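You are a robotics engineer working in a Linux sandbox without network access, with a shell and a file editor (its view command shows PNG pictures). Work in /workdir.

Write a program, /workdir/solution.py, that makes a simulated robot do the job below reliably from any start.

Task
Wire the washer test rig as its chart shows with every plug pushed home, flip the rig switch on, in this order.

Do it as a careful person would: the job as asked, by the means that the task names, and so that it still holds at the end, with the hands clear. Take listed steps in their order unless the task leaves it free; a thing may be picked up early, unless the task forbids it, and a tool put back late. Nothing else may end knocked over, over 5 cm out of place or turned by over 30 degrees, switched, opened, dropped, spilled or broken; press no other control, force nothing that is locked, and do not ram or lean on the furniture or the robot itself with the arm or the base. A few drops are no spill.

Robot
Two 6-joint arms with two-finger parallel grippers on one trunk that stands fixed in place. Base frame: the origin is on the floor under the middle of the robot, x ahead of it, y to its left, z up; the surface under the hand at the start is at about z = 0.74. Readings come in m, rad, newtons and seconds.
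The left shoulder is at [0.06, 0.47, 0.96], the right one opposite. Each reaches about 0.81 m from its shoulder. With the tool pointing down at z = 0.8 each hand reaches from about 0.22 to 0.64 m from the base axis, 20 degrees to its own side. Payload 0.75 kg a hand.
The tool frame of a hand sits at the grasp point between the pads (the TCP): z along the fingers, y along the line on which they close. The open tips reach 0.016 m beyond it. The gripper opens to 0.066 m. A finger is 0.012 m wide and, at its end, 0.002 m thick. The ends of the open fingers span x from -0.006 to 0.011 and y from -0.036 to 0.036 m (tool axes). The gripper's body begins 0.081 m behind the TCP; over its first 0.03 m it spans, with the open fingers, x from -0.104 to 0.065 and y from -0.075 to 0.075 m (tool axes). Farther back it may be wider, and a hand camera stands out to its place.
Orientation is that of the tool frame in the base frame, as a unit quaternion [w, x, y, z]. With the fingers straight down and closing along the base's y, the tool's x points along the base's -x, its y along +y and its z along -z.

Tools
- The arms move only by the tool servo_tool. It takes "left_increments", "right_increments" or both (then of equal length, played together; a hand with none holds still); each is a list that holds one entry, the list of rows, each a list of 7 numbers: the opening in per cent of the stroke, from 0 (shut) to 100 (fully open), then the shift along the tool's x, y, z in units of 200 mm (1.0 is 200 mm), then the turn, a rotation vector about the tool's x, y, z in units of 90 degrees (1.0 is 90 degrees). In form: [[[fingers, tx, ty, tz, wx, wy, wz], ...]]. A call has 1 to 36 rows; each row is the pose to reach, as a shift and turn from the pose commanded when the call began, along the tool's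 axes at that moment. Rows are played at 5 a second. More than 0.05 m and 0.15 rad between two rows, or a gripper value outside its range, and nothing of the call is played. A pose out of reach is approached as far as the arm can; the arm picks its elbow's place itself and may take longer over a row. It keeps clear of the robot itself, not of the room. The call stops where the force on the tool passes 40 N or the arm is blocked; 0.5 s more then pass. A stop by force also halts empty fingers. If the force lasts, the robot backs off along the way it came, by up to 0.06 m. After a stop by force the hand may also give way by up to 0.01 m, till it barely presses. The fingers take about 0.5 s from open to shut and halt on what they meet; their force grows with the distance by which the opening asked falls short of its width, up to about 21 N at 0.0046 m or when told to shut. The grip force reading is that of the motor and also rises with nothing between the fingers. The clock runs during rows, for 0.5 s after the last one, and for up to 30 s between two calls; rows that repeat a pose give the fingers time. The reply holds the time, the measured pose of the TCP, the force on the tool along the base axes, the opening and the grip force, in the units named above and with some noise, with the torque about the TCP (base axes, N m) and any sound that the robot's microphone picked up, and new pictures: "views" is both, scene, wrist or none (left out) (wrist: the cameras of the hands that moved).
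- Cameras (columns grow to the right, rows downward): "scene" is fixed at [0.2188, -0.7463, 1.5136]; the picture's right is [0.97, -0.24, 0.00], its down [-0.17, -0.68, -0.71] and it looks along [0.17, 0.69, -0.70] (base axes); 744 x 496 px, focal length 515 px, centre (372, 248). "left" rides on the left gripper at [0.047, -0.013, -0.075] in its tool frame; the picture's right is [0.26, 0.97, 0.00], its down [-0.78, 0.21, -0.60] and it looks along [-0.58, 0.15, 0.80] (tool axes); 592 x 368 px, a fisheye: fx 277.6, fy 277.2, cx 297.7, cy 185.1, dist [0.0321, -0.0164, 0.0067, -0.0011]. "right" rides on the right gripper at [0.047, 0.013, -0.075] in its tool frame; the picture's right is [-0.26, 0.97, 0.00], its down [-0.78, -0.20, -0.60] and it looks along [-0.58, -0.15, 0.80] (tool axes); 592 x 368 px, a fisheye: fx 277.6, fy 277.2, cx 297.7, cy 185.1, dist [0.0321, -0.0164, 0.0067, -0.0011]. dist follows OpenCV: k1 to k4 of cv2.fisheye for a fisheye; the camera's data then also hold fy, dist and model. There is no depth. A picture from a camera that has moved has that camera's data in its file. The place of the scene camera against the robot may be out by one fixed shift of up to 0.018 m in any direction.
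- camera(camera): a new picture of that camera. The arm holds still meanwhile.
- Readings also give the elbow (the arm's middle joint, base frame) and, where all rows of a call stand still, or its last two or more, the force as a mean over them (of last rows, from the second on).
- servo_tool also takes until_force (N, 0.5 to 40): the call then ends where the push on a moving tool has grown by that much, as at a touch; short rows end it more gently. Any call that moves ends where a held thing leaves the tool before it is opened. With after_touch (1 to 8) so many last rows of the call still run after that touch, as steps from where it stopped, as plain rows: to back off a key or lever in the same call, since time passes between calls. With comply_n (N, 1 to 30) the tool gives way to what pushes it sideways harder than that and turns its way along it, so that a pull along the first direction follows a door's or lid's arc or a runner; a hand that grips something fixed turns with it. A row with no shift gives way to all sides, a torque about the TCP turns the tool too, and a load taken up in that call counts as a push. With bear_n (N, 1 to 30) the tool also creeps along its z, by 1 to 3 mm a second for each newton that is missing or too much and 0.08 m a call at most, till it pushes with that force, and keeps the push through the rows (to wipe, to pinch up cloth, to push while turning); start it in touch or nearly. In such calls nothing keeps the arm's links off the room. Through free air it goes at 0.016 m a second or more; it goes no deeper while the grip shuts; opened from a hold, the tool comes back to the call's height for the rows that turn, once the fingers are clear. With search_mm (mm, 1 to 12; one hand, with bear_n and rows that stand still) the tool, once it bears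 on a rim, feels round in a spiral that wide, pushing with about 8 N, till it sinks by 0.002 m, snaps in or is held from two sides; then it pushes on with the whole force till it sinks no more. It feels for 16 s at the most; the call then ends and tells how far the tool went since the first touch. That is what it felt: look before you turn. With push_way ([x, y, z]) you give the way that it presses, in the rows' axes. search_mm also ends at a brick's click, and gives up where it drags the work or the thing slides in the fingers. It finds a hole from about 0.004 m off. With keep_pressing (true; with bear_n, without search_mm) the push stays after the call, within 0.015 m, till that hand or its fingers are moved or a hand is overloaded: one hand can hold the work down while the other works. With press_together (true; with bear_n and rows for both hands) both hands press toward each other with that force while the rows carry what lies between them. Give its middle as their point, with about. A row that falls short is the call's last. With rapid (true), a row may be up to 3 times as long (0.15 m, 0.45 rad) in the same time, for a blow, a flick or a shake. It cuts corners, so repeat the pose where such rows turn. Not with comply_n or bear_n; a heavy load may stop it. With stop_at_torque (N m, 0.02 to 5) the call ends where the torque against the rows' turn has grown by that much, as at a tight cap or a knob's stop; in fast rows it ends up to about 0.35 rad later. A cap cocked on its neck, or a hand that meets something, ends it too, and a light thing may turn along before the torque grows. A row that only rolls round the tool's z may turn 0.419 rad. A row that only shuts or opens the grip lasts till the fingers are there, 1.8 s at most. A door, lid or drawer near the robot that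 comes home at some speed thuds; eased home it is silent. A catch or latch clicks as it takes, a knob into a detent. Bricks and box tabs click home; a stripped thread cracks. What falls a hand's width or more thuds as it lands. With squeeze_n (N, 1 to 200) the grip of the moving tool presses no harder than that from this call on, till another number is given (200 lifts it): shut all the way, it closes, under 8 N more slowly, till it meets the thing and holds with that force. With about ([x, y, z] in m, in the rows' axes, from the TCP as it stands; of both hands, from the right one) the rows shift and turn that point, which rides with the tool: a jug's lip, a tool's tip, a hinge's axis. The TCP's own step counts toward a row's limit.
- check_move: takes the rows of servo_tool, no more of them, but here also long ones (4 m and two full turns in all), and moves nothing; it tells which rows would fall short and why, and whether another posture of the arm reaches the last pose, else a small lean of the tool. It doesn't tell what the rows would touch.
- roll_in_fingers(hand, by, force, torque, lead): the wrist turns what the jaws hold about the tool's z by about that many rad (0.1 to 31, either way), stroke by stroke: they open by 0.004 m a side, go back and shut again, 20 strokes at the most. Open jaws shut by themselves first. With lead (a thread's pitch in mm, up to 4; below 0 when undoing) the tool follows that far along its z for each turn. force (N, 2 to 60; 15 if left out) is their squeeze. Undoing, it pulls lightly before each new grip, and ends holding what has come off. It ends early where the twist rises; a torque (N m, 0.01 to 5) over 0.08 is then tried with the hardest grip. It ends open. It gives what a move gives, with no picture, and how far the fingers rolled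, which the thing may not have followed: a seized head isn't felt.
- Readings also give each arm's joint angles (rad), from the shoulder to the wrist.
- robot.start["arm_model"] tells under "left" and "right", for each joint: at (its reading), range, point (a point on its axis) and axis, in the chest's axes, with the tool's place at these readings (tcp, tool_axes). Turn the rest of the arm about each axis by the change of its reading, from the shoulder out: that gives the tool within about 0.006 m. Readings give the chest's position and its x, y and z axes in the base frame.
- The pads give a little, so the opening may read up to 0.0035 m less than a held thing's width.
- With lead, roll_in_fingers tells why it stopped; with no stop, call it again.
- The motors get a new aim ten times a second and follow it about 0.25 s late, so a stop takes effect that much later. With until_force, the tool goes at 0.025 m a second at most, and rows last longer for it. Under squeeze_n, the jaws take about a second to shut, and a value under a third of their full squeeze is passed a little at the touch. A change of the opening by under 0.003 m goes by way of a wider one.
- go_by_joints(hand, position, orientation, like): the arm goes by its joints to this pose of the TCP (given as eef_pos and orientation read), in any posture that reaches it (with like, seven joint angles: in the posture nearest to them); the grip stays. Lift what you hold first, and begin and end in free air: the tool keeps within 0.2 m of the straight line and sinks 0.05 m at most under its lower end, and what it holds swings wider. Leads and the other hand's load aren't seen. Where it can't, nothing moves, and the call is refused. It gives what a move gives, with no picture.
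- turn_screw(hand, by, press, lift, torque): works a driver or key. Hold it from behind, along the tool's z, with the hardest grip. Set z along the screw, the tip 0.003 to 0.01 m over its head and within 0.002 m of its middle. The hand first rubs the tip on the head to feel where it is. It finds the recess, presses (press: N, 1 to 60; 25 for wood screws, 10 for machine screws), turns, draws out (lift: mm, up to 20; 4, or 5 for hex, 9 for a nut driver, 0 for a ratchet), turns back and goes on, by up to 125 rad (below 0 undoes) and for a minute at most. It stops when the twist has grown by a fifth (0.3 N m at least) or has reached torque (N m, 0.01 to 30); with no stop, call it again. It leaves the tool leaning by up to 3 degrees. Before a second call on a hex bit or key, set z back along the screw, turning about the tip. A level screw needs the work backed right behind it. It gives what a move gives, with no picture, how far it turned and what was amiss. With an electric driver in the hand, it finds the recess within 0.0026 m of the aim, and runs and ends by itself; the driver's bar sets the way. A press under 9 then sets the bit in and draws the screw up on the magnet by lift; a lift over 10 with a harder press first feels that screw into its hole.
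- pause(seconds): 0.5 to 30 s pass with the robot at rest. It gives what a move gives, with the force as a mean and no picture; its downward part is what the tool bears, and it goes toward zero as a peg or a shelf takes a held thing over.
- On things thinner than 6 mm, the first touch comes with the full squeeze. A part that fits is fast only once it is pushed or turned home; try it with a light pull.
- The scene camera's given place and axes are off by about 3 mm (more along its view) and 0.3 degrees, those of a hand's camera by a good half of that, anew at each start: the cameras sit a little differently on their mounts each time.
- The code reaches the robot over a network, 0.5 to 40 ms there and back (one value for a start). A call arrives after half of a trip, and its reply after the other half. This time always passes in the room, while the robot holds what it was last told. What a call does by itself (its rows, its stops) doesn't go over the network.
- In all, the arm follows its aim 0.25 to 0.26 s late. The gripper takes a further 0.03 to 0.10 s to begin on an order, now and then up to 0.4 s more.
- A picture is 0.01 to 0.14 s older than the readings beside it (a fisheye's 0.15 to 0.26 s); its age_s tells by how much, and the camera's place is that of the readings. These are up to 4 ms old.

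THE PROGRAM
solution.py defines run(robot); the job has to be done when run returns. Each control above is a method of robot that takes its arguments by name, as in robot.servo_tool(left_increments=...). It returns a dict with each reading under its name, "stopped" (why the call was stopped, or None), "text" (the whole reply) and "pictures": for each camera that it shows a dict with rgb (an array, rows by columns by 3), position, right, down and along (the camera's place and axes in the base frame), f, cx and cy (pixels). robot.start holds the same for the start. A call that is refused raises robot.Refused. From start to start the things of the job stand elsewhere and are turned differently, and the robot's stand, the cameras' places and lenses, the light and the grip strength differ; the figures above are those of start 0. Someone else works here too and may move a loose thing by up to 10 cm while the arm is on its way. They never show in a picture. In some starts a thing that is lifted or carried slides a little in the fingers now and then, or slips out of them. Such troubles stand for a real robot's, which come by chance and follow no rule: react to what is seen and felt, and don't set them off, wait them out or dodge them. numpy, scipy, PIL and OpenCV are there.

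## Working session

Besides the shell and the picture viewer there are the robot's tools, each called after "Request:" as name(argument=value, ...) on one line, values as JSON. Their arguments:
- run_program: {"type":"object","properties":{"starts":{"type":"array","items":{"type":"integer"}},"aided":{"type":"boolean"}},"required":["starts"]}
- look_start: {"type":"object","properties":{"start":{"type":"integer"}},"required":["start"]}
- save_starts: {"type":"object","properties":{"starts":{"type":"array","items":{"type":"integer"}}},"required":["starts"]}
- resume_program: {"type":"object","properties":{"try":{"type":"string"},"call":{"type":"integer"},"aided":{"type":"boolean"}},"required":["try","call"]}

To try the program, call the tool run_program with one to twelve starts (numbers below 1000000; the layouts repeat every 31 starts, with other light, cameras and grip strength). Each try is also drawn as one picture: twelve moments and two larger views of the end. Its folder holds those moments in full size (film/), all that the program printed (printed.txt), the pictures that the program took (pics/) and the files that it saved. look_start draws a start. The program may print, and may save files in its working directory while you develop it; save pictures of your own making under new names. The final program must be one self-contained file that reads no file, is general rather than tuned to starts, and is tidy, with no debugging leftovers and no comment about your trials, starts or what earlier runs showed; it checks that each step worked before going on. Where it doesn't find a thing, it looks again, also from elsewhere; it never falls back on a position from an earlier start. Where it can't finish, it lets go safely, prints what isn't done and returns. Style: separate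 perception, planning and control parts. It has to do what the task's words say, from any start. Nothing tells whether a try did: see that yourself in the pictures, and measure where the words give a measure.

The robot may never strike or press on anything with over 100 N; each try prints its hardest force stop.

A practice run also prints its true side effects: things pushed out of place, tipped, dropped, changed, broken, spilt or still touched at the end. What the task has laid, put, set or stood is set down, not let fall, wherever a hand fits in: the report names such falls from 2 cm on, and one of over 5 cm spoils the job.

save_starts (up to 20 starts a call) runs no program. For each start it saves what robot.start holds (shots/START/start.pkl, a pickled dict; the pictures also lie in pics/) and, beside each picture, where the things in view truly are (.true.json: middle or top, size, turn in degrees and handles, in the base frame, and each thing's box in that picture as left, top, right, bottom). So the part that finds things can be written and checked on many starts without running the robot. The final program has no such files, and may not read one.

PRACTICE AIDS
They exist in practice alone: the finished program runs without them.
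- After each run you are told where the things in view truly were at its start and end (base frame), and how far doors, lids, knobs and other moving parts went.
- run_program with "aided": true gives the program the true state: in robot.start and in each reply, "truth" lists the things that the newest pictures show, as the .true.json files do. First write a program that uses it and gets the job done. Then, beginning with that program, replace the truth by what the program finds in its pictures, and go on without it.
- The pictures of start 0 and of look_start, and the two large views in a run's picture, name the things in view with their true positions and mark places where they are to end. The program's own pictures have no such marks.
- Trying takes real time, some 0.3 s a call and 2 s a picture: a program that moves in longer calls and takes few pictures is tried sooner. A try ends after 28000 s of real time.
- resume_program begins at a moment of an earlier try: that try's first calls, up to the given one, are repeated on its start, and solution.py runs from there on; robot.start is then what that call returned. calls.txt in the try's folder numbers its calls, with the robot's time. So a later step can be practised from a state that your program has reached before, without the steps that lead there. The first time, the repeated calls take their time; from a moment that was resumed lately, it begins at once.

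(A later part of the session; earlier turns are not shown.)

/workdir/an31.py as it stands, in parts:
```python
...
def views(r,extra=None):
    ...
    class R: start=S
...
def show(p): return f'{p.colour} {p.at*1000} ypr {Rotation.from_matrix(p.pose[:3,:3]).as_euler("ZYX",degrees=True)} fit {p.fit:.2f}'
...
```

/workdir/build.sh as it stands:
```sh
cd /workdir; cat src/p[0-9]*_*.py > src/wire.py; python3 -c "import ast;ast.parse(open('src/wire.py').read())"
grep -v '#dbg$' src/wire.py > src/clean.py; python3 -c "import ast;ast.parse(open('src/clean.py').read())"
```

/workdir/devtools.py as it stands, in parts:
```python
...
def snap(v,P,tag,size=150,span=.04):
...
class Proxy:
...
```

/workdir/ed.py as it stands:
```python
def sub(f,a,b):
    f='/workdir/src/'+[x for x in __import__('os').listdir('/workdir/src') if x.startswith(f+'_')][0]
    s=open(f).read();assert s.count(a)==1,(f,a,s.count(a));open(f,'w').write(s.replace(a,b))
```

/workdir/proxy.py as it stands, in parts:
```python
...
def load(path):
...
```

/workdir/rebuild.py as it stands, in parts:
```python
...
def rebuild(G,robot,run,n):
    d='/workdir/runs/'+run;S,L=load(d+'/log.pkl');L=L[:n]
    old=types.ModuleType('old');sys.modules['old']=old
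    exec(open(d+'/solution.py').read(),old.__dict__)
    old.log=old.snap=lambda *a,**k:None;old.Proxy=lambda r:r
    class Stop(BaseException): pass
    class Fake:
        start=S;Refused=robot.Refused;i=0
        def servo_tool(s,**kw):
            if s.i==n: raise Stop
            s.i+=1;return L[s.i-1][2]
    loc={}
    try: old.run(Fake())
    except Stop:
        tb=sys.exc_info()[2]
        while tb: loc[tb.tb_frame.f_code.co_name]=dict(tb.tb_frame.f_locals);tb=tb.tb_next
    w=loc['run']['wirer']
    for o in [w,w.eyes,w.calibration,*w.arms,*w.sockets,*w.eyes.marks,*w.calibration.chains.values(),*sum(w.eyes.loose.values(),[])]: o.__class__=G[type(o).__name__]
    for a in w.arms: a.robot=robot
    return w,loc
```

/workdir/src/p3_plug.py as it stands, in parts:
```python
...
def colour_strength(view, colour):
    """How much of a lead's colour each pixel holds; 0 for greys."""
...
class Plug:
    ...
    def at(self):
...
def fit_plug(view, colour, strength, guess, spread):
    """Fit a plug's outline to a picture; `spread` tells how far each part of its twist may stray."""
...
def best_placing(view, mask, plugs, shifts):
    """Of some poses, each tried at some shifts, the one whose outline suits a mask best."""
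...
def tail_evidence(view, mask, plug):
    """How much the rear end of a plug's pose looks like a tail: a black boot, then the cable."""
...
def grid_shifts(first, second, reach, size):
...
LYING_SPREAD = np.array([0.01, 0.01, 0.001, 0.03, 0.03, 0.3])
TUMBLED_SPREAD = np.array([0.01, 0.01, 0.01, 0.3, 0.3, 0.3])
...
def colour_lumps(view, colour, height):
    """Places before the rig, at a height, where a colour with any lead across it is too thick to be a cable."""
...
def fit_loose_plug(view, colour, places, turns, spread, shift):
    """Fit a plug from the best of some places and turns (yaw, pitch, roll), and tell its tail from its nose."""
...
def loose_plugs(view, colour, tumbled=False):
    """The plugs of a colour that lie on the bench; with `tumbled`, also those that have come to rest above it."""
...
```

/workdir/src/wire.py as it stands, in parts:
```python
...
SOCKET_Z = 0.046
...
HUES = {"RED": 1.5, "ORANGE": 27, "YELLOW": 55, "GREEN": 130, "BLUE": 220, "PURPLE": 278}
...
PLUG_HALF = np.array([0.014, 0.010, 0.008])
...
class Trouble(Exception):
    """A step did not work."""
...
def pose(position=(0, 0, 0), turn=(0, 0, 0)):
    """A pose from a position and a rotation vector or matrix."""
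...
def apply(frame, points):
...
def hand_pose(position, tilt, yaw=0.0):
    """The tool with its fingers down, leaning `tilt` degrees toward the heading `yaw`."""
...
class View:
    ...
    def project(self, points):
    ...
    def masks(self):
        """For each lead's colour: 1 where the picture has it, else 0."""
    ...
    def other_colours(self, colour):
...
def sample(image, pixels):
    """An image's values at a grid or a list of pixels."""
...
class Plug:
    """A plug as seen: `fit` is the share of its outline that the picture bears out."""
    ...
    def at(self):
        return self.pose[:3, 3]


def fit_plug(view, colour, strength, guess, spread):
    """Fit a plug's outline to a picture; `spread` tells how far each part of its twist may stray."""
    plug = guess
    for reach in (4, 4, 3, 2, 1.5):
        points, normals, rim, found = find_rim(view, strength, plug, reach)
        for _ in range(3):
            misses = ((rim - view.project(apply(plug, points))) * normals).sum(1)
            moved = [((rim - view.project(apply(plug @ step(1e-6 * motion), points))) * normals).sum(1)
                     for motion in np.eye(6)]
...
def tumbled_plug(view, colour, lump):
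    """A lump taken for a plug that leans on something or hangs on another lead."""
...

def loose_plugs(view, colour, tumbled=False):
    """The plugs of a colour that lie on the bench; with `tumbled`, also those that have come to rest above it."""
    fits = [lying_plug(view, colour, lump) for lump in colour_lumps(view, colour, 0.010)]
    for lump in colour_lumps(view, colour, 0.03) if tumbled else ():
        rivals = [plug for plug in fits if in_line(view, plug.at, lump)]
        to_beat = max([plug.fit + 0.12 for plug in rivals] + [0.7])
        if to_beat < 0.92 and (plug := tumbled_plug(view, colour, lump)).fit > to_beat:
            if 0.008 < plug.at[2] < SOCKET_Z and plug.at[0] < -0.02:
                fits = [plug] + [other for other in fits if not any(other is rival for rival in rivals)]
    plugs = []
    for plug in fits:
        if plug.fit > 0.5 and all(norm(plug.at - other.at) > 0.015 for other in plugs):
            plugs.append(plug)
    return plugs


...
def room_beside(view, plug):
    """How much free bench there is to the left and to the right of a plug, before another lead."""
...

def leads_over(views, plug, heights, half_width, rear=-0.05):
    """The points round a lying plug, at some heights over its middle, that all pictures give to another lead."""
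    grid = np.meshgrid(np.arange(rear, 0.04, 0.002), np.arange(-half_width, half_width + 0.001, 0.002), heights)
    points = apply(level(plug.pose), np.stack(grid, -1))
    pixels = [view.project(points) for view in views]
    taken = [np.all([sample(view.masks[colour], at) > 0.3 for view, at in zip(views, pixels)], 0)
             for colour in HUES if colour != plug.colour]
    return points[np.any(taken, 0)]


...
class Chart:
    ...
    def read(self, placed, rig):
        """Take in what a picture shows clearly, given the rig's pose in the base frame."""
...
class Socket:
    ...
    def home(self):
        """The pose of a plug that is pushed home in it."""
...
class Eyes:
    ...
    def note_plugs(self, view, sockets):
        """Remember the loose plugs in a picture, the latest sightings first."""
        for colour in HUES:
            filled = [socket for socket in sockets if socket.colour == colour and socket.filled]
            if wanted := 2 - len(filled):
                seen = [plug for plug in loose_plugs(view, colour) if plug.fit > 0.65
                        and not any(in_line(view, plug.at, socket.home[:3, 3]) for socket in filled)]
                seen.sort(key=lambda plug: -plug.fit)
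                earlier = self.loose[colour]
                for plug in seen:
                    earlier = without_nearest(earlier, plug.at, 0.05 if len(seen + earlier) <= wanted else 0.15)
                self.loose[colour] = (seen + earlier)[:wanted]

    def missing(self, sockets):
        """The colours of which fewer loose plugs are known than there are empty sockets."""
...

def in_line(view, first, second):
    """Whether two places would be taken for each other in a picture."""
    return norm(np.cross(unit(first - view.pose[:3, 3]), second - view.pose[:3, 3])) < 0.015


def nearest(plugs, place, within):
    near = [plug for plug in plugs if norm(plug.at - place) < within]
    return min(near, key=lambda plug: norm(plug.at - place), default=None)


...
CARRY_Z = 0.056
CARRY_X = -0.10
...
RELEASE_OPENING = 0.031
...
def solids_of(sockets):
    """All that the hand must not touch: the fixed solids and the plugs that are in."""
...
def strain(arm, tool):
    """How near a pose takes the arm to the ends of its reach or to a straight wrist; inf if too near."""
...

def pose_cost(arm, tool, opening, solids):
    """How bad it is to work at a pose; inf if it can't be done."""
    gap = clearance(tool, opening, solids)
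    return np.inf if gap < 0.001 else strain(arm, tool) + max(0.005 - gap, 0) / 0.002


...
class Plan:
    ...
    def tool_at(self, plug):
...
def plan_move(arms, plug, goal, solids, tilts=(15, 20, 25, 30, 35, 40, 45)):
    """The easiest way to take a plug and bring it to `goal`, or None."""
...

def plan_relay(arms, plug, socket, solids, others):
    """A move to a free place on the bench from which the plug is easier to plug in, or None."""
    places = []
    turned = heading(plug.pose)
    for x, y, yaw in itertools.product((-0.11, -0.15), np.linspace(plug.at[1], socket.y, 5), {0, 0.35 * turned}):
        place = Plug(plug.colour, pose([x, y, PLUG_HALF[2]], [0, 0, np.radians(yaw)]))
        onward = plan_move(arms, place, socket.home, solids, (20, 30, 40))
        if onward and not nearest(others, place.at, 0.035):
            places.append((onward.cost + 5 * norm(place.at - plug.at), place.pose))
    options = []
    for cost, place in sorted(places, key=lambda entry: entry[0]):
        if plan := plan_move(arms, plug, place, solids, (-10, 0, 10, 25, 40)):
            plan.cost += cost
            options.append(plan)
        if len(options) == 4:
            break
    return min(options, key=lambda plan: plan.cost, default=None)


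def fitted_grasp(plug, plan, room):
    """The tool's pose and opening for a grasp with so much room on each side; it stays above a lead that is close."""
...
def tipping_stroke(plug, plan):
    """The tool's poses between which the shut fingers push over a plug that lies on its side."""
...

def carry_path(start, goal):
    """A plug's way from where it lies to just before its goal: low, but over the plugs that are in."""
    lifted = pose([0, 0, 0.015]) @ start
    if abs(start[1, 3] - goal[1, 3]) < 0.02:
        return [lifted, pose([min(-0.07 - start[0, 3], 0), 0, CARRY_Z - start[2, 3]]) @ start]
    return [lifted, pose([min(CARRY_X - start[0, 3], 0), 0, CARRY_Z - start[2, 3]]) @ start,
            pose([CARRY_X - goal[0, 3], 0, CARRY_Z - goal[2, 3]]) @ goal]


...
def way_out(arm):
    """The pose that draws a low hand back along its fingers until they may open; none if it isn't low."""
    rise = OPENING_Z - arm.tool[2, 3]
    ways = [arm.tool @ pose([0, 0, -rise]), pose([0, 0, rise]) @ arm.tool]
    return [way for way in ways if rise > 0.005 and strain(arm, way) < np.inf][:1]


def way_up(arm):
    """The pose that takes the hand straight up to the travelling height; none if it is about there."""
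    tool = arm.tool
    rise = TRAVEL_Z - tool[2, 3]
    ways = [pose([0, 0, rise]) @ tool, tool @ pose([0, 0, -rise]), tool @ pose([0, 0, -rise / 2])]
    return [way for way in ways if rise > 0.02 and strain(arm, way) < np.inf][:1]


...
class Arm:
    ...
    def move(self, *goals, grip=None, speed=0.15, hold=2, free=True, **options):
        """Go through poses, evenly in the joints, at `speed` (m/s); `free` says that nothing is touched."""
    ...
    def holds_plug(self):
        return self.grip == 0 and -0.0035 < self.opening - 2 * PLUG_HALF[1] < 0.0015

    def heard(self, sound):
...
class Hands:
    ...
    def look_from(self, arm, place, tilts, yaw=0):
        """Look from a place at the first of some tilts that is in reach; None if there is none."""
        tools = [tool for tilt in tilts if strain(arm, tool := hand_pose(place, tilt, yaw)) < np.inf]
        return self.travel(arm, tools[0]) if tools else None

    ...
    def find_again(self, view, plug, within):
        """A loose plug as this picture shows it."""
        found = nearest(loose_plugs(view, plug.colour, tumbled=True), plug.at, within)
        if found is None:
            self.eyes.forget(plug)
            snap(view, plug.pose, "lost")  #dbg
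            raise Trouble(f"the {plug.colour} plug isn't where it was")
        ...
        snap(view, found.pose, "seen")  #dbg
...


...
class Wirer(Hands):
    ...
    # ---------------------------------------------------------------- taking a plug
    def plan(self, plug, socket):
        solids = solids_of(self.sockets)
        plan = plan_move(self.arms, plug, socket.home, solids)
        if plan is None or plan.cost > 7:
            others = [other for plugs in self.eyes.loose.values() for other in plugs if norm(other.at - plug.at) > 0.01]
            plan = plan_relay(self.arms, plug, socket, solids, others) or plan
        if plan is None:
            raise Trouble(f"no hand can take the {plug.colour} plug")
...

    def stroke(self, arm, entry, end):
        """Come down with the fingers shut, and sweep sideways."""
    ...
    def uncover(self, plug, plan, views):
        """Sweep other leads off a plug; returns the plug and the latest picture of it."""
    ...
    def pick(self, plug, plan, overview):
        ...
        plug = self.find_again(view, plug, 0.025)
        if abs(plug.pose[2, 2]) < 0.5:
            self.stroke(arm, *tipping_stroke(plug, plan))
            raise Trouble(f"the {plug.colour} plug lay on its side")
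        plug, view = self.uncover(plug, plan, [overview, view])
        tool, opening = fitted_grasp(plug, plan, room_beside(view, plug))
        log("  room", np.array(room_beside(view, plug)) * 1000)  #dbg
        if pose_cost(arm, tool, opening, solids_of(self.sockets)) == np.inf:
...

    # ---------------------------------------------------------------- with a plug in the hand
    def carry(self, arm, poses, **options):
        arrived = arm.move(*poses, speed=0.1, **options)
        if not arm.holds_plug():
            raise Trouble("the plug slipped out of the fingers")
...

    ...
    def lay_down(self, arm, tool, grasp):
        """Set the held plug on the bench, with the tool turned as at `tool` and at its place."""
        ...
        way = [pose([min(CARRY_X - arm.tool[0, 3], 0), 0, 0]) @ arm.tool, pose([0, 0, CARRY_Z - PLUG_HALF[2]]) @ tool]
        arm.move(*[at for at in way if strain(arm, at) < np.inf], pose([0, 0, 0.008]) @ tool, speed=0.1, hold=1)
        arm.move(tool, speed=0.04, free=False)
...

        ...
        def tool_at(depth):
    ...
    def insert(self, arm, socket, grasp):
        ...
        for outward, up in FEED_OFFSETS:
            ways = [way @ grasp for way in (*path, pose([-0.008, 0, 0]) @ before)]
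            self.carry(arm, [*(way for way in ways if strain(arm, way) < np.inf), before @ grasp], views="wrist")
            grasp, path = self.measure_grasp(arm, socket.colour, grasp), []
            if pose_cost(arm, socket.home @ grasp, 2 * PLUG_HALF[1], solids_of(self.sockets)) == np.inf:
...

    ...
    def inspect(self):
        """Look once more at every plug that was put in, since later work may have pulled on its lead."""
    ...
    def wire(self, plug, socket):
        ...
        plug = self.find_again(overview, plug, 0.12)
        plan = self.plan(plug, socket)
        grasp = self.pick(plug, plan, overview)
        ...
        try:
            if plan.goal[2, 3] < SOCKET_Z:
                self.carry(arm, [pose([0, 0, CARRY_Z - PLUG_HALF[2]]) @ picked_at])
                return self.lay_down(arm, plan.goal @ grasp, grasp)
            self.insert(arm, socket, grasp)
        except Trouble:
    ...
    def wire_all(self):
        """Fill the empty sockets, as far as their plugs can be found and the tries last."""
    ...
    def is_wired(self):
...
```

View /workdir/v/m.png

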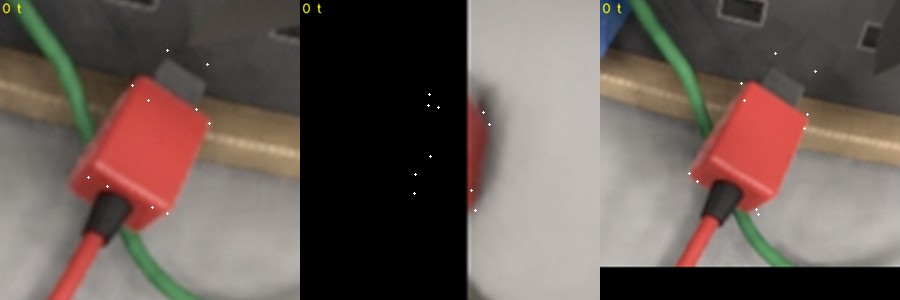

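```bash
cd /workdir; cat > an33.py <<'EOF'
from an31 import *
V=pickle.load(open('hang.pkl','rb'))
for n,v in V.items():
    l=colour_lumps(v,'RED',.03)[0];ray=l-v.pose[:3,3];st=colour_strength(v,'RED');R=[];t=time.time()
    for pitch in (-40,-15,15):
      for roll in (-60,-30,0,30,60,90):
        turns=Rotation.from_euler('ZYX',[[y,pitch,roll] for y in range(-80,100,20)],degrees=True).as_matrix()
        g=best_placing(v,v.masks['RED'],[pose(l+ray*(h-l[2])/ray[2],tn) for h in (.016,.03) for tn in turns],grid_shifts(*np.eye(3)[:2],.009,.003))
        p=fit_plug(v,'RED',st,g,TUMBLED_SPREAD);p=fit_plug(v,'RED',st,p.pose,TUMBLED_SPREAD);R.append((p,pitch,roll))
    print(time.time()-t)
    for p,a,b in sorted(R,key=lambda r:-r[0].fit)[:7]: print(n,a,b,show(p),'%.2f'%tail_evidence(v,v.masks['RED'],p.pose))
EOF
python3 an33.py
```

```text
0.7540502548217773
82 15 0 RED [-37.2  53.7  29.9] ypr [-11.4  -4.2  19.4] fit 0.88 0.00
82 15 30 RED [-37.5  53.7  30.3] ypr [-11.5  -4.2  18.8] fit 0.87 0.00
82 -15 30 RED [-37.3  53.7  30. ] ypr [-11.4  -4.2  19.1] fit 0.87 0.00
82 -15 0 RED [-37.1  53.7  29.8] ypr [-11.5  -4.3  19.1] fit 0.86 0.00
82 -15 -60 RED [-50.7  54.3  43.9] ypr [ -8.9  11.4 -67.8] fit 0.76 0.00
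82 -40 -60 RED [-31.1  52.   27.3] ypr [-12.7 -35.6 -63.5] fit 0.69 0.00
82 -40 90 RED [-42.6  52.1  37.2] ypr [-18.7 -42.1  92.1] fit 0.69 0.00
0.7683842182159424
83 15 0 RED [-37.7  53.8  30.7] ypr [-11.   -3.8  19.8] fit 0.91 0.00
83 -15 30 RED [-37.7  53.8  30.6] ypr [-11.2  -4.   19.9] fit 0.91 0.00
83 15 30 RED [-37.5  53.8  30.5] ypr [-11.1  -4.2  20. ] fit 0.90 0.00
83 -15 -30 RED [-37.   53.9  29.6] ypr [-10.7  -3.9 -51.3] fit 0.72 0.00
83 -40 60 RED [-35.9  53.7  28.4] ypr [-13.6 -17.2  25.1] fit 0.71 0.00
83 -15 -60 RED [-47.1  54.5  40.8] ypr [ -9.    9.3 -64.3] fit 0.68 0.00
83 15 -30 RED [-34.7  53.8  26. ] ypr [-11.1  -4.4 -45.9] fit 0.68 0.00
```

```bash
cd /workdir; cat > e1.py <<'EOF'
from ed import sub
sub('p3','''    turns = itertools.product(range(-80, 100, 20), (-50, -25, 0, 25), (-45, -20, 0, 20, 45, 90))
    guess = fit_loose_plug(view, colour, places, turns, TUMBLED_SPREAD, 0.003)
    return fit_plug(view, colour, colour_strength(view, colour), guess.pose, TUMBLED_SPREAD)
''','''    strength, fits = colour_strength(view, colour), []
    for pitch, roll in itertools.product((-40, -15, 15), (-60, -30, 0, 30, 60, 90)):
        turns = [(yaw, pitch, roll) for yaw in range(-80, 100, 20)]
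        guess = fit_loose_plug(view, colour, places, turns, TUMBLED_SPREAD, 0.003)
        fits.append(fit_plug(view, colour, strength, guess.pose, TUMBLED_SPREAD))
    return max(fits, key=lambda plug: plug.fit)
''')
sub('p3','''    flat = fit_loose_plug(view, colour, [(*lump[:2], PLUG_HALF[2])], itertools.product(yaws, [0], [0]),
                          LYING_SPREAD, 0.0015)''','''    flat = fit_loose_plug(view, colour, [(*lump[:2], PLUG_HALF[2])], [(yaw, 0, 0) for yaw in yaws], LYING_SPREAD)''')
sub('p3','''[(*lump[:2], PLUG_HALF[1])], itertools.product(yaws, [0], [90]),
                             LYING_SPREAD[[0, 2, 1, 3, 5, 4]], 0.0015)''','''[(*lump[:2], PLUG_HALF[1])], [(yaw, 0, 90) for yaw in yaws],
                             LYING_SPREAD[[0, 2, 1, 3, 5, 4]])''')
sub('p3','turns, spread, shift):','turns, spread, shift=0.0015):')
sub('p3','"ZYX", list(turns),','"ZYX", turns,')
sub('p3','for plug in rivals] + [0.7])','for plug in rivals] + [0.75])')
EOF
python3 e1.py; sh build.sh; cat > an34.py <<'EOF'
from an31 import *
V=pickle.load(open('hang.pkl','rb'))
for n,v in V.items():
    p=loose_plugs(v,'RED',True)[0];print(show(p),sample(v.masks['RED'],v.project(apply(p.pose,[[x,0,0] for x in np.arange(-.016,-.028,-.001)]))))
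for r in sys.argv[1:]:
    k=0;T=[]
    for n,v in views(r):
        for c in HUES:
            t=time.time();a=loose_plugs(v,c,True);T.append(time.time()-t)
            for p in a:
                k+=1
                if p.at[2]>.0125 or 0.3<abs(p.pose[2,2])<.97: print(r,n,show(p),'dist %.2f'%norm(p.at-v.pose[:3,3]),'| flat',[show(q) for q in loose_plugs(v,c) if norm(q.at-p.at)<.06]);devtools.snap(v,p.pose,str(n))
    print(r,k,np.max(T),np.mean(T))
EOF
timeout 550 python3 an34.py 020_start101 014_start74
```

```text
RED [-37.2  53.7  29.9] ypr [-11.4  -4.2  19.4] fit 0.88 [ 0.  0.  0.  0.  0. -0.  1.  1.  1.  1.  1.  1.]
RED [-37.7  53.8  30.7] ypr [-11.   -3.8  19.8] fit 0.91 [0.  0.  0.  0.  0.  0.  0.7 1.  1.  1.  1.  1. ]
020_start101 13 PURPLE [-100.2  -54.4   38.1] ypr [-105.   -48.4  103. ] fit 0.90 dist 0.30 | flat ['PURPLE [-80.2 -27.3   7.2] ypr [ 4.5  0.6 -0.5] fit 0.77']
020_start101 15 PURPLE [ -63.6 -406.2   18.6] ypr [ 81.8 -19.7  -3. ] fit 0.82 dist 0.60 | flat ['PURPLE [ -54.2 -428.6    7.8] ypr [24.7 -0.7  1.6] fit 0.67']
020_start101 169 1.9633831977844238 0.18988765119224466
014_start74 5 RED [-101.6  279.8   24.1] ypr [-113.9  -27.8    5.4] fit 0.92 dist 0.33 | flat ['RED [-90.2 294.2   7.6] ypr [-18.2  -0.6  -0.6] fit 0.69']
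014_start74 5 GREEN [-89.8 342.3  39.1] ypr [-110.5  -26.1   11.5] fit 0.96 dist 0.37 | flat ['GREEN [-71.6 378.1   8.2] ypr [-102.8    0.4    0.1] fit 0.61']
014_start74 189 RED [-86.   16.4  27.1] ypr [-42.7  -9.1  65.9] fit 0.87 dist 0.15 | flat []
014_start74 197 RED [-87.8  19.1  31.1] ypr [-45.1   0.3  68.8] fit 0.97 dist 0.33 | flat ['RED [-74.3  -2.5   9.7] ypr [-40.   -0.9  85.5] fit 0.73']
014_start74 198 RED [-85.3  16.   26.7] ypr [ -43.1  -10.4 -112.8] fit 0.97 dist 0.18 | flat []
014_start74 200 RED [-87.9  19.2  31.1] ypr [-45.3   1.7  69.2] fit 0.97 dist 0.33 | flat ['RED [-73.7  -2.7   9.8] ypr [-39.8  -1.2  85.4] fit 0.78']
014_start74 201 RED [-85.5  16.   27.1] ypr [-44.4 -11.1  67.1] fit 0.99 dist 0.18 | flat []
014_start74 202 ORANGE [-26.4   9.   38. ] ypr [-85.  -12.7 123.3] fit 0.78 dist 0.29 | flat []
014_start74 203 RED [-88.1  19.9  31.6] ypr [-44.7   1.4  69.2] fit 0.97 dist 0.33 | flat ['RED [-73.4  -2.8   9.7] ypr [-39.3  -1.2  85.7] fit 0.77']
014_start74 204 RED [-85.4  16.1  26.7] ypr [-43.4 -10.4  67.1] fit 0.97 dist 0.18 | flat []
014_start74 206 RED [-89.1  21.5  33.3] ypr [-45.2   2.3  69.8] fit 0.98 dist 0.33 | flat ['RED [-74.1  -2.1   9.9] ypr [-39.   -1.8  86.2] fit 0.75']
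014_start74 207 RED [-85.4  16.   26.7] ypr [ -44.5  -11.5 -112.2] fit 0.97 dist 0.18 | flat []
014_start74 209 RED [-88.5  20.4  32.1] ypr [-44.8   1.7  69.8] fit 0.97 dist 0.33 | flat ['RED [-73.7  -2.9   9.7] ypr [-39.2  -1.4  85.2] fit 0.75']
014_start74 210 RED [-85.5  16.   27. ] ypr [-44.6 -12.2  68.9] fit 0.98 dist 0.18 | flat []
014_start74 212 RED [-88.9  21.1  32.8] ypr [-45.5   2.1  69.5] fit 0.96 dist 0.33 | flat ['RED [-73.5  -3.    9.8] ypr [-40.4  -2.4  84.9] fit 0.79']
014_start74 213 RED [-85.4  16.1  26.8] ypr [-44.5 -11.4  67.1] fit 0.98 dist 0.18 | flat []
014_start74 216 RED [-85.8  16.6  26.6] ypr [-42.6  -8.6  66.1] fit 0.77 dist 0.16 | flat []
014_start74 217 RED [-82.9  26.4  24.7] ypr [-26.1  -4.4   2.8] fit 0.88 dist 0.23 | flat ['RED [-70.1  67.7   8.7] ypr [66.9 -2.6 -1.2] fit 0.51']
014_start74 217 ORANGE [-26.  159.9  23.5] ypr [-108.   -12.2   12.7] fit 0.82 dist 0.37 | flat []
014_start74 223 RED [-86.   16.3  27.2] ypr [-43.1  -9.5  65.5] fit 0.88 dist 0.16 | flat ['RED [-75.4  18.    8.3] ypr [47.  -1.4 -0.8] fit 0.53']
014_start74 228 RED [-86.   16.3  27.3] ypr [-43.   -9.2  66.4] fit 0.90 dist 0.16 | flat []
014_start74 229 RED [-83.4  25.3  25.3] ypr [-26.8  -5.3  75. ] fit 0.88 dist 0.23 | flat ['RED [-62.8  62.1  10.4] ypr [14.3 -0.7 89.6] fit 0.53']
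014_start74 137 3.5587973594665527 0.2093259770325507
```

```bash
cd /workdir; cat > e1.py <<'EOF'
from ed import sub
sub('p3','''def loose_plugs(view, colour, tumbled=False):
    """The plugs of a colour that lie on the bench; with `tumbled`, also those that have come to rest above it."""''','''def loose_plugs(view, colour, tumbled_within):
    """The plugs of a colour that lie on the bench and, up to a distance, those that have come to rest above it."""''')
sub('p3','''    for lump in colour_lumps(view, colour, 0.03) if tumbled else ():
        rivals = [plug for plug in fits if in_line(view, plug.at, lump)]
        to_beat = max([plug.fit + 0.12 for plug in rivals] + [0.75])
        if to_beat < 0.92 and (plug := tumbled_plug(view, colour, lump)).fit > to_beat:
            if 0.008 < plug.at[2] < SOCKET_Z and plug.at[0] < -0.02:
                fits = [plug] + [other for other in fits if not any(other is rival for rival in rivals)]
''','''    for lump in colour_lumps(view, colour, 0.03) if tumbled_within else ():
        to_beat = max([plug.fit + 0.12 for plug in fits if in_line(view, plug.at, lump)] + [0.75])
        if to_beat < 0.92 and norm(lump - view.pose[:3, 3]) < tumbled_within:
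            plug = tumbled_plug(view, colour, lump)
            if plug.fit > to_beat and PLUG_HALF[2] < plug.at[2] < SOCKET_Z and plug.at[0] < -0.02:
                fits = [plug] + [other for other in fits if not in_line(view, other.at, lump)]
''')
sub('p3','''        return self.pose[:3, 3]

''','''        return self.pose[:3, 3]

    @property
    def is_on_side(self):
        return abs(self.pose[2, 2]) < abs(self.pose[2, 1])

    @property
    def is_raised(self):
        return self.at[2] > 0.014

''')
s=open('src/p4_chart.py').read()
a=s.index('def in_line(');b=s.index('def nearest(')
f=s[a:b];open('src/p4_chart.py','w').write(s[:a]+s[b:])
sub('p3','def loose_plugs(',f+'def loose_plugs(')
sub('p3','def leads_over(','''def clutter(view, plug):
    """The share of the bench under and round a plug's pose that other leads take up."""
    patch = apply(plug.pose, grid_shifts(*np.eye(3)[:2], 0.02, 0.002) - [0, 0, 0.004])
    return sample(view.other_colours(plug.colour), view.project(patch)).mean()


def leads_over(''')
sub('p4','''                seen = [plug for plug in loose_plugs(view, colour) if plug.fit > 0.65
                        and not any(in_line(view, plug.at, socket.home[:3, 3]) for socket in filled)]''','''                seen = [plug for plug in loose_plugs(view, colour, 0.35 * (colour in self.missing(sockets)))
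                        if plug.fit > 0.65 and not any(in_line(view, plug.at, socket.home[:3, 3]) for socket in filled)]''')
sub('p7','loose_plugs(view, plug.colour, tumbled=True)','loose_plugs(view, plug.colour, 0.22)')
sub('p5','''def plan_relay(arms, plug, socket, solids, others):
    """A move to a free place on the bench from which the plug is easier to plug in, or None."""''','''def plan_relay(arms, plug, socket, solids, view):
    """A move to a place on the bench, free in this picture, from which the plug is easier to plug in; or None."""''')
sub('p5','''    for x, y, yaw in itertools.product((-0.11, -0.15), np.linspace(plug.at[1], socket.y, 5), {0, 0.35 * turned}):
        place = Plug(plug.colour, pose([x, y, PLUG_HALF[2]], [0, 0, np.radians(yaw)]))
        onward = plan_move(arms, place, socket.home, solids, (20, 30, 40))
        if onward and not nearest(others, place.at, 0.035):
            places.append((onward.cost + 5 * norm(place.at - plug.at), place.pose))
''','''    across = np.linspace(min(plug.at[1], socket.y) - 0.02, max(plug.at[1], socket.y) + 0.02, 6)
    for x, y, yaw in itertools.product((-0.09, -0.125, -0.16), across, {0, 0.35 * turned}):
        place = Plug(plug.colour, pose([x, y, PLUG_HALF[2]], [0, 0, np.radians(yaw)]))
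        if onward := plan_move(arms, place, socket.home, solids, (20, 30, 40)):
            places.append((onward.cost + 5 * norm(place.at - plug.at) + 25 * clutter(view, place), place.pose))
''')
sub('p6','''        return self.grip == 0 and -0.0035 < self.opening - 2 * PLUG_HALF[1] < 0.0015
''','''        return self.grip == 0 and 2 * PLUG_HALF[2] - 0.0035 < self.opening < 2 * PLUG_HALF[1] + 0.0015

    def holds_it_on_side(self):
        return self.opening < 2 * PLUG_HALF[2] + 0.001
''')
sub('p7','''    def plan(self, plug, socket):
        solids = solids_of(self.sockets)
        plan = plan_move(self.arms, plug, socket.home, solids)
        if plan is None or plan.cost > 7:
            others = [other for plugs in self.eyes.loose.values() for other in plugs if norm(other.at - plug.at) > 0.01]
            plan = plan_relay(self.arms, plug, socket, solids, others) or plan
''','''    def plan(self, plug, socket, view):
        solids = solids_of(self.sockets)
        plan = plan_move(self.arms, plug, socket.home, solids)
        if plan is None or plan.cost > 7 or plug.is_raised and plug.is_on_side:
            plan = plan_relay(self.arms, plug, socket, solids, view) or plan
''')
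sub('p7','plan = self.plan(plug, socket)','plan = self.plan(plug, socket, overview)')
sub('p7','''        if abs(plug.pose[2, 2]) < 0.5:
            self.stroke(arm, *tipping_stroke(plug, plan))
            raise Trouble(f"the {plug.colour} plug lay on its side")
        plug, view = self.uncover(plug, plan, [overview, view])
        tool, opening = fitted_grasp(plug, plan, room_beside(view, plug))
''','''        if plug.is_raised:
            tool, opening = plan.tool_at(plug), RELEASE_OPENING
        elif plug.is_on_side:
            self.stroke(arm, *tipping_stroke(plug, plan))
            raise Trouble(f"the {plug.colour} plug lay on its side")
        else:
            plug, view = self.uncover(plug, plan, [overview, view])
            tool, opening = fitted_grasp(plug, plan, room_beside(view, plug))
''')
sub('p7','''                self.carry(arm, [pose([0, 0, CARRY_Z - PLUG_HALF[2]]) @ picked_at])
                return self.lay_down(arm, plan.goal @ grasp, grasp)
''','''                self.carry(arm, [way @ grasp for way in lifting_path(picked_at @ inv(grasp), -0.07)])
                return self.lay_down(arm, plan.goal @ grasp, grasp)
            if arm.holds_it_on_side():
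                raise Trouble(f"the {plug.colour} plug rolled over in the fingers")
''')
sub('p5','''def carry_path(start, goal):
    """A plug's way from where it lies to just before its goal: low, but over the plugs that are in."""
    lifted = pose([0, 0, 0.015]) @ start
    if abs(start[1, 3] - goal[1, 3]) < 0.02:
        return [lifted, pose([min(-0.07 - start[0, 3], 0), 0, CARRY_Z - start[2, 3]]) @ start]
    return [lifted, pose([min(CARRY_X - start[0, 3], 0), 0, CARRY_Z - start[2, 3]]) @ start,
            pose([CARRY_X - goal[0, 3], 0, CARRY_Z - goal[2, 3]]) @ goal]
''','''def lifting_path(start, x):
    """A plug's way up to the carrying height, and back from the rig to `x` if it is nearer than that."""
    rise = CARRY_Z - start[2, 3]
    return [pose([0, 0, rise / 3]) @ start, pose([min(x - start[0, 3], 0), 0, rise]) @ start]


def carry_path(start, goal):
    """A plug's way from where it lies to just before its goal: low, but over the plugs that are in."""
    if abs(start[1, 3] - goal[1, 3]) < 0.02:
        return lifting_path(start, -0.07)
    return lifting_path(start, CARRY_X) + [pose([CARRY_X - goal[0, 3], 0, CARRY_Z - goal[2, 3]]) @ goal]
''')
sub('p7','''    def carry(self, arm, poses, **options):
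        arrived = arm.move(*poses, speed=0.1, **options)
''','''    def carry(self, arm, path, grasp, **options):
        """Take the held plug along a path, leaving out what strains the arm."""
        arrived = arm.move(*within_reach(arm, [way @ grasp for way in path[:-1]]), path[-1] @ grasp, speed=0.1, **options)
''')
sub('p7','self.carry(arm, [way @ grasp for way in lifting_path(picked_at @ inv(grasp), -0.07)])','self.carry(arm, lifting_path(picked_at @ inv(grasp), -0.07), grasp)')
sub('p7','''            ways = [way @ grasp for way in (*path, pose([-0.008, 0, 0]) @ before)]
            self.carry(arm, [*(way for way in ways if strain(arm, way) < np.inf), before @ grasp], views="wrist")
''','''            self.carry(arm, [*path, pose([-0.008, 0, 0]) @ before, before], grasp, views="wrist")
''')
sub('p7','arm.move(*[at for at in way if strain(arm, at) < np.inf], pose','arm.move(*within_reach(arm, way), pose')
sub('p7','tools = [tool for tilt in tilts if strain(arm, tool := hand_pose(place, tilt, yaw)) < np.inf]','tools = within_reach(arm, [hand_pose(place, tilt, yaw) for tilt in tilts])')
sub('p5','return [way for way in ways if rise > 0.005 and strain(arm, way) < np.inf][:1]','return within_reach(arm, ways)[:1] if rise > 0.005 else []')
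sub('p5','return [way for way in ways if rise > 0.02 and strain(arm, way) < np.inf][:1]','return within_reach(arm, ways)[:1] if rise > 0.02 else []')
sub('p5','def pose_cost(','''def within_reach(arm, tools):
    return [tool for tool in tools if strain(arm, tool) < np.inf]


def pose_cost(''')
EOF
python3 e1.py; sh build.sh; awk '$1>=183 && $1<=190' runs/014_start74/log.txt | cut -c1-5,16-100;cp src/wire.py solution.py; cat >> solution.py <<'EOF'


def run(robot):
    from rebuild import rebuild
    w, loc = rebuild(globals(), Proxy(robot), "014_start74", 196)
    for _ in range(3):
        w.wire_all()
        w.inspect()
        if w.is_wired():
            print("wired")
            break
EOF
sed -i 's/    for a in w.arms: a.robot=robot/    for a in w.arms: a.robot=robot\n    w.calibration.sightings=[s[:2]+(getattr(s[2],"read",s[2]),)+s[3:] for s in w.calibration.sightings]/' rebuild.py;  awk '$1>=194 && $1<=198' runs/014_start74/log.txt | cut -c1-5,16-100
```

```text
 185   seated MOTOR 0.877 [  0.2   0.1  -1.3 -21.   -8.8 -16.8]
 186   inspect MOTOR 0.969 [ -0.2   0.2  -0.6  -5.3  -9.  -11.4]
 186   inspect HEAT SENSOR 0.844 [ 0.4 -0.1 -0.5 -0.5 -9.7  3.2]
 187   inspect LEVEL SWITCH 0.986 [ -0.1  -0.2  -0.4   4.  -23.5   7.2]
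 187   inspect F 0.800 [ -0.4  -0.5   0.1 -14.9 -12.8  -5.1]
 189   inspect E 0.763 [ 0.  -0.3  0.4  8.3 14.6  0.2]
 189   inspect D 0.948 [ -0.2  -0.4   0.4  -7.5  14.7 -12.7]
 189   inspect C 0.979 [-0.6 -0.9  0.2 -9.4  1.4 14.6]
 190   inspect B 0.000 [0. 0. 0. 0. 0. 0.]
 190   inspect A 0.991 [ -1.2  -0.    0.1  -0.1  -0.9 -18.8]
 194   seated DOOR LOCK 0.926 [ -3.   -4.4   0.3 -23.3   9.5 160.5]
 195   inspect DRAIN PUMP 0.970 [-0.6  0.  -0.1 -9.  10.8  1.6]
 197 order cost 0.348
 197 wire RED B [-74.3  -2.5   9.7] -40.0
 198 TROUBLE the RED plug isn't where it was
```

Request:
resume_program(try="014_start74", call=196)

```text
start 74: the program ran to its end; ended at 676 s after 83 calls; force stops 0; side effects: none; picture: runs/021_start74/film.png
truly, at the start (base frame, m): blue lead middle [0.256, 0.301, 0.712]; blue plug middle [0.371, 0.1, 0.749], turned -94.0 degrees; blue plug middle [0.38, 0.498, 0.748], turned -88.0 degrees; green lead middle [0.379, 0.337, 0.743]; green plug middle [0.476, 0.192, 0.748], turned -89.0 degrees; green plug middle [0.47, 0.482, 0.748], turned -91.0 degrees; red lead middle [0.358, 0.328, 0.745]; red plug middle [0.401, 0.225, 0.748], turned -103.0 degrees; red plug middle [0.449, 0.393, 0.748], turned -107.0 degrees; yellow lead middle [0.398, -0.123, 0.743]; yellow plug middle [0.466, -0.032, 0.748], turned -90.0 degrees; yellow plug middle [0.468, -0.212, 0.748], turned -90.0 degrees; orange lead middle [0.336, -0.123, 0.743]; orange plug middle [0.424, 0.029, 0.748], turned -87.0 degrees; orange plug middle [0.443, -0.261, 0.748], turned -86.0 degrees; purple lead middle [0.327, -0.119, 0.743]
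truly, at the end (base frame, m): blue lead middle [0.378, 0.361, 0.755]; blue plug middle [0.526, 0.21, 0.786], turned -90.0 degrees; blue plug middle [0.525, 0.495, 0.786], turned -90.0 degrees; green lead middle [0.449, 0.244, 0.758]; green plug middle [0.526, 0.395, 0.786], turned -90.0 degrees; red lead middle [0.445, 0.195, 0.765]; red plug middle [0.422, 0.174, 0.749], turned 27.0 degrees; red plug middle [0.523, 0.292, 0.786], turned -83.0 degrees; yellow lead middle [0.446, -0.055, 0.769]; orange lead middle [0.418, -0.082, 0.76]; orange plug middle [0.526, -0.195, 0.786], turned -90.0 degrees; purple lead middle [0.401, -0.099, 0.752]; purple plug middle [0.526, -0.295, 0.786], turned -90.0 degrees; rig switch middle [0.57, 0.04, 0.835], turned to -0.0 degrees (shut 0.0, open 50.0)
truly, parts that move: rig switch turns from 0 (shut) to 50 (open) degrees: -0 at the start, -0 to -0 on the way, -0 at the end
Setback: there is no plug in B.
Setback: the RED plug lay on its side.
Setback: the RED plug lay on its side.
Setback: the RED plug lay on its side.
Setback: the RED plug lay on its side.
Setback: the RED plug lay on its side.
Setback: there is no plug in A.
```

```bash
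cd /workdir; grep -v inspect runs/021_start74/log.txt | cut -c1-5,16-110 | head -70
```

```text
   2 order cost 3.1
   2 wire RED B [-89.7  22.1  33.8] -45.2
   3   seen [-85.3  15.9  26.7] 136.8 fit 0.990 up -0.398 marks 5
   3   plan left 4.2 10 0 24 [-160.    13.9    8. ]
   4   seen [-86.5  15.7  27.4] -43.3 fit 0.907 up 0.383 marks 0
   4   room [19. 12.]
   5    near [0.1 1.1 1.3]
   6   down [-1.   0.2 -0.1] [-6.2  5.9  3.3]
   7   shut 15.1
   7   drawn out
  14 order cost 5.1
  14 wire RED B [-139.2   40.9   10.1] 147.1
  16   seen [-139.7   40.3   10.5] 149.5 fit 0.723 up -0.025 marks 11
  16   plan left 1.5 25 0 12 [-14.  66.  46.]
  17   seen [-139.3   39.7   13.9] -34.0 fit 0.794 up -0.008 marks 0
  20   stroke [-127.8   53.6   20.5] [-142.3   32.    20.5] [ 1.6 -0.7 -0.2] [-3.8  6.5  3.3]
  20 TROUBLE the RED plug lay on its side
  20 order cost 5.2
  20 wire RED B [-139.7   40.3   10.5] 149.5
  22   seen [-137.6   40.7    8.7] -33.4 fit 0.958 up 0.034 marks 9
  22   plan left 0.390 20 0 0 [-14.  66.  46.]
  23   seen [-139.2   39.9   11.7] -33.3 fit 0.852 up -0.012 marks 5
  26   stroke [-128.3   54.3   17.9] [-142.6   32.6   17.9] [ 1.1 -0.5  0.2] [-3.9  6.8  3.5]
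  26 TROUBLE the RED plug lay on its side
  26 order cost 2.2
  26 wire RED B [-139.2   39.9   11.7] -33.3
  28   seen [-137.7   41.2    8.9] -33.9 fit 0.954 up 0.033 marks 9
  28   plan left 0.399 20 0 0 [-14.  66.  46.]
  29   seen [-139.1   40.4   11.6] -33.5 fit 0.879 up -0.008 marks 5
  32   stroke [-128.2   54.7   17.8] [-142.5   33.    17.8] [ 2.1 -0.5  0.3] [-2.7  6.4  1.8]
  32 TROUBLE the RED plug lay on its side
  32 order cost 2.2
  32 wire RED B [-139.1   40.4   11.6] -33.5
  34   seen [-137.1   41.4    8.6] -34.9 fit 0.934 up 0.040 marks 9
  34   plan left 0.416 20 0 0 [-14.  66.  46.]
  35   seen [-139.    40.8   11.7] -34.8 fit 0.830 up -0.014 marks 5
  38   stroke [-127.7   55.    17.9] [-142.5   33.6   17.9] [ 1.3  0.2 -0.6] [-4.2  6.   2.5]
  38 TROUBLE the RED plug lay on its side
  38 order cost 2.2
  38 wire RED B [-139.    40.8   11.7] -34.8
  40   seen [-136.3   41.7    8.7] 141.1 fit 0.897 up -0.023 marks 9
  40   plan left 2.8 25 0 24 [-14.  66.  46.]
  41   seen [-139.1   41.    13.4] 144.0 fit 0.816 up 0.017 marks 0
  44   stroke [-151.2   27.5   20. ] [-135.9   48.6   20. ] [-1.3 -1.2  1. ] [ 10.5 -10.9  -4.2]
  44 TROUBLE the RED plug lay on its side
  45 TEXT heard: pop
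  49   seated A 0.107 [-5.8 -1.3 -0.2 -0.  -3.8 19.6]
  50   seated A 0.111 [ -4.8   0.7   0.    4.3 -11.5 -15.7]
  50 TROUBLE there is no plug in A
  54 order cost 0.030
  54 wire BLUE A [-29.1 142.4  21.4] 3.7
  56   seen [-28.4 143.1  20.3] 3.4 fit 0.985 up 0.980 marks 6
  56   plan left 0.050 25 0 0 [-14. 110.  46.]
  57   seen [-29.2 143.1  21.3] 3.3 fit 0.973 up 0.979 marks 0
  57   room [19. 19.]
  58    near [-1.3 -0.3 -0.4]
  59   down [ 1.2  0.6 -0.5] [-6.5  3.7  4.5]
  60   shut 18.9
  60   drawn out
  62   held 0.863 [  0.7   0.1   0.7   0.6 198.8  -0.7] marks 5
  63    near [1.7 1.6 0.8]
  65    near [-0.8  0.2  0.3]
  66    feed [ 6.3 -0.6 -0.1] [-14.6   7.6   5.1]
  67    push [ 9.8 -0.4  0.3] [-16.9   7.9   4.5] True False
  68    push [11.9 -0.4  0.3] [-15.    3.9   4.2] True True
  71   seated A 0.974 [-0.7 -0.6  0.5  6.9  7.5  3.3]
```

```bash
cd /workdir; ls; wc -l src/*.py; cat build.sh; ls runs | tail -20
```

```text
D6.pkl
__pycache__
an10.py
an11.py
an12.py
an13.py
an14.py
an15.py
an16.py
an17.py
an18.py
an19.py
an20.py
an21.py
an22.py
an23.py
an24.py
an25.py
an26.py
an27.py
an28.py
an29.py
an30.py
an31.py
an32.py
an33.py
an34.py
an5.py
an6.py
an7.py
an8.py
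an9.py
build.sh
ch1.py
ch2.py
crops.jpg
dbg.py
devtools.py
e1.py
ed.py
ends.py
exp_base.py
fing.py
fitfont.py
geo.py
glob0.py
hang.pkl
kin0.py
loc0.py
log.txt
ml.py
ml6.py
mont.py
ortho0.py
ortho1.py
pics
poses6.pkl
proxy.py
rebuild.py
replay.py
rig0.pkl
rigs0.pkl
runs
sfm.py
shots
solution.py
src
src_v1
src_v2
src_v3
start0
summ.py
sw1.py
sw2.py
t1.py
t2.py
t3.py
t4.py
t5.py
t6.py
t7.py
t8.py
v
views6.pkl
vw.py
  1921 src/clean.py
    53 src/font.py
   162 src/p0_head.py
    56 src/p1_font.py
   384 src/p2_rig.py
   275 src/p3_plug.py
   177 src/p4_chart.py
   332 src/p5_plan.py
   149 src/p6_arm.py
   418 src/p7_job.py
  1953 src/wire.py
  5880 total
cd /workdir; cat src/p[0-9]*_*.py > src/wire.py; python3 -c "import ast;ast.parse(open('src/wire.py').read())"
grep -v '#dbg$' src/wire.py > src/clean.py; python3 -c "import ast;ast.parse(open('src/clean.py').read())"
015_start102
015_start105
015_start93
015_start94
015_start95
015_start97
015_start98
016_start95
017_start93
018_start93
019_start93
020_start101
020_start103
020_start104
020_start106
020_start107
020_start124
020_start96
020_start99
021_start74
```

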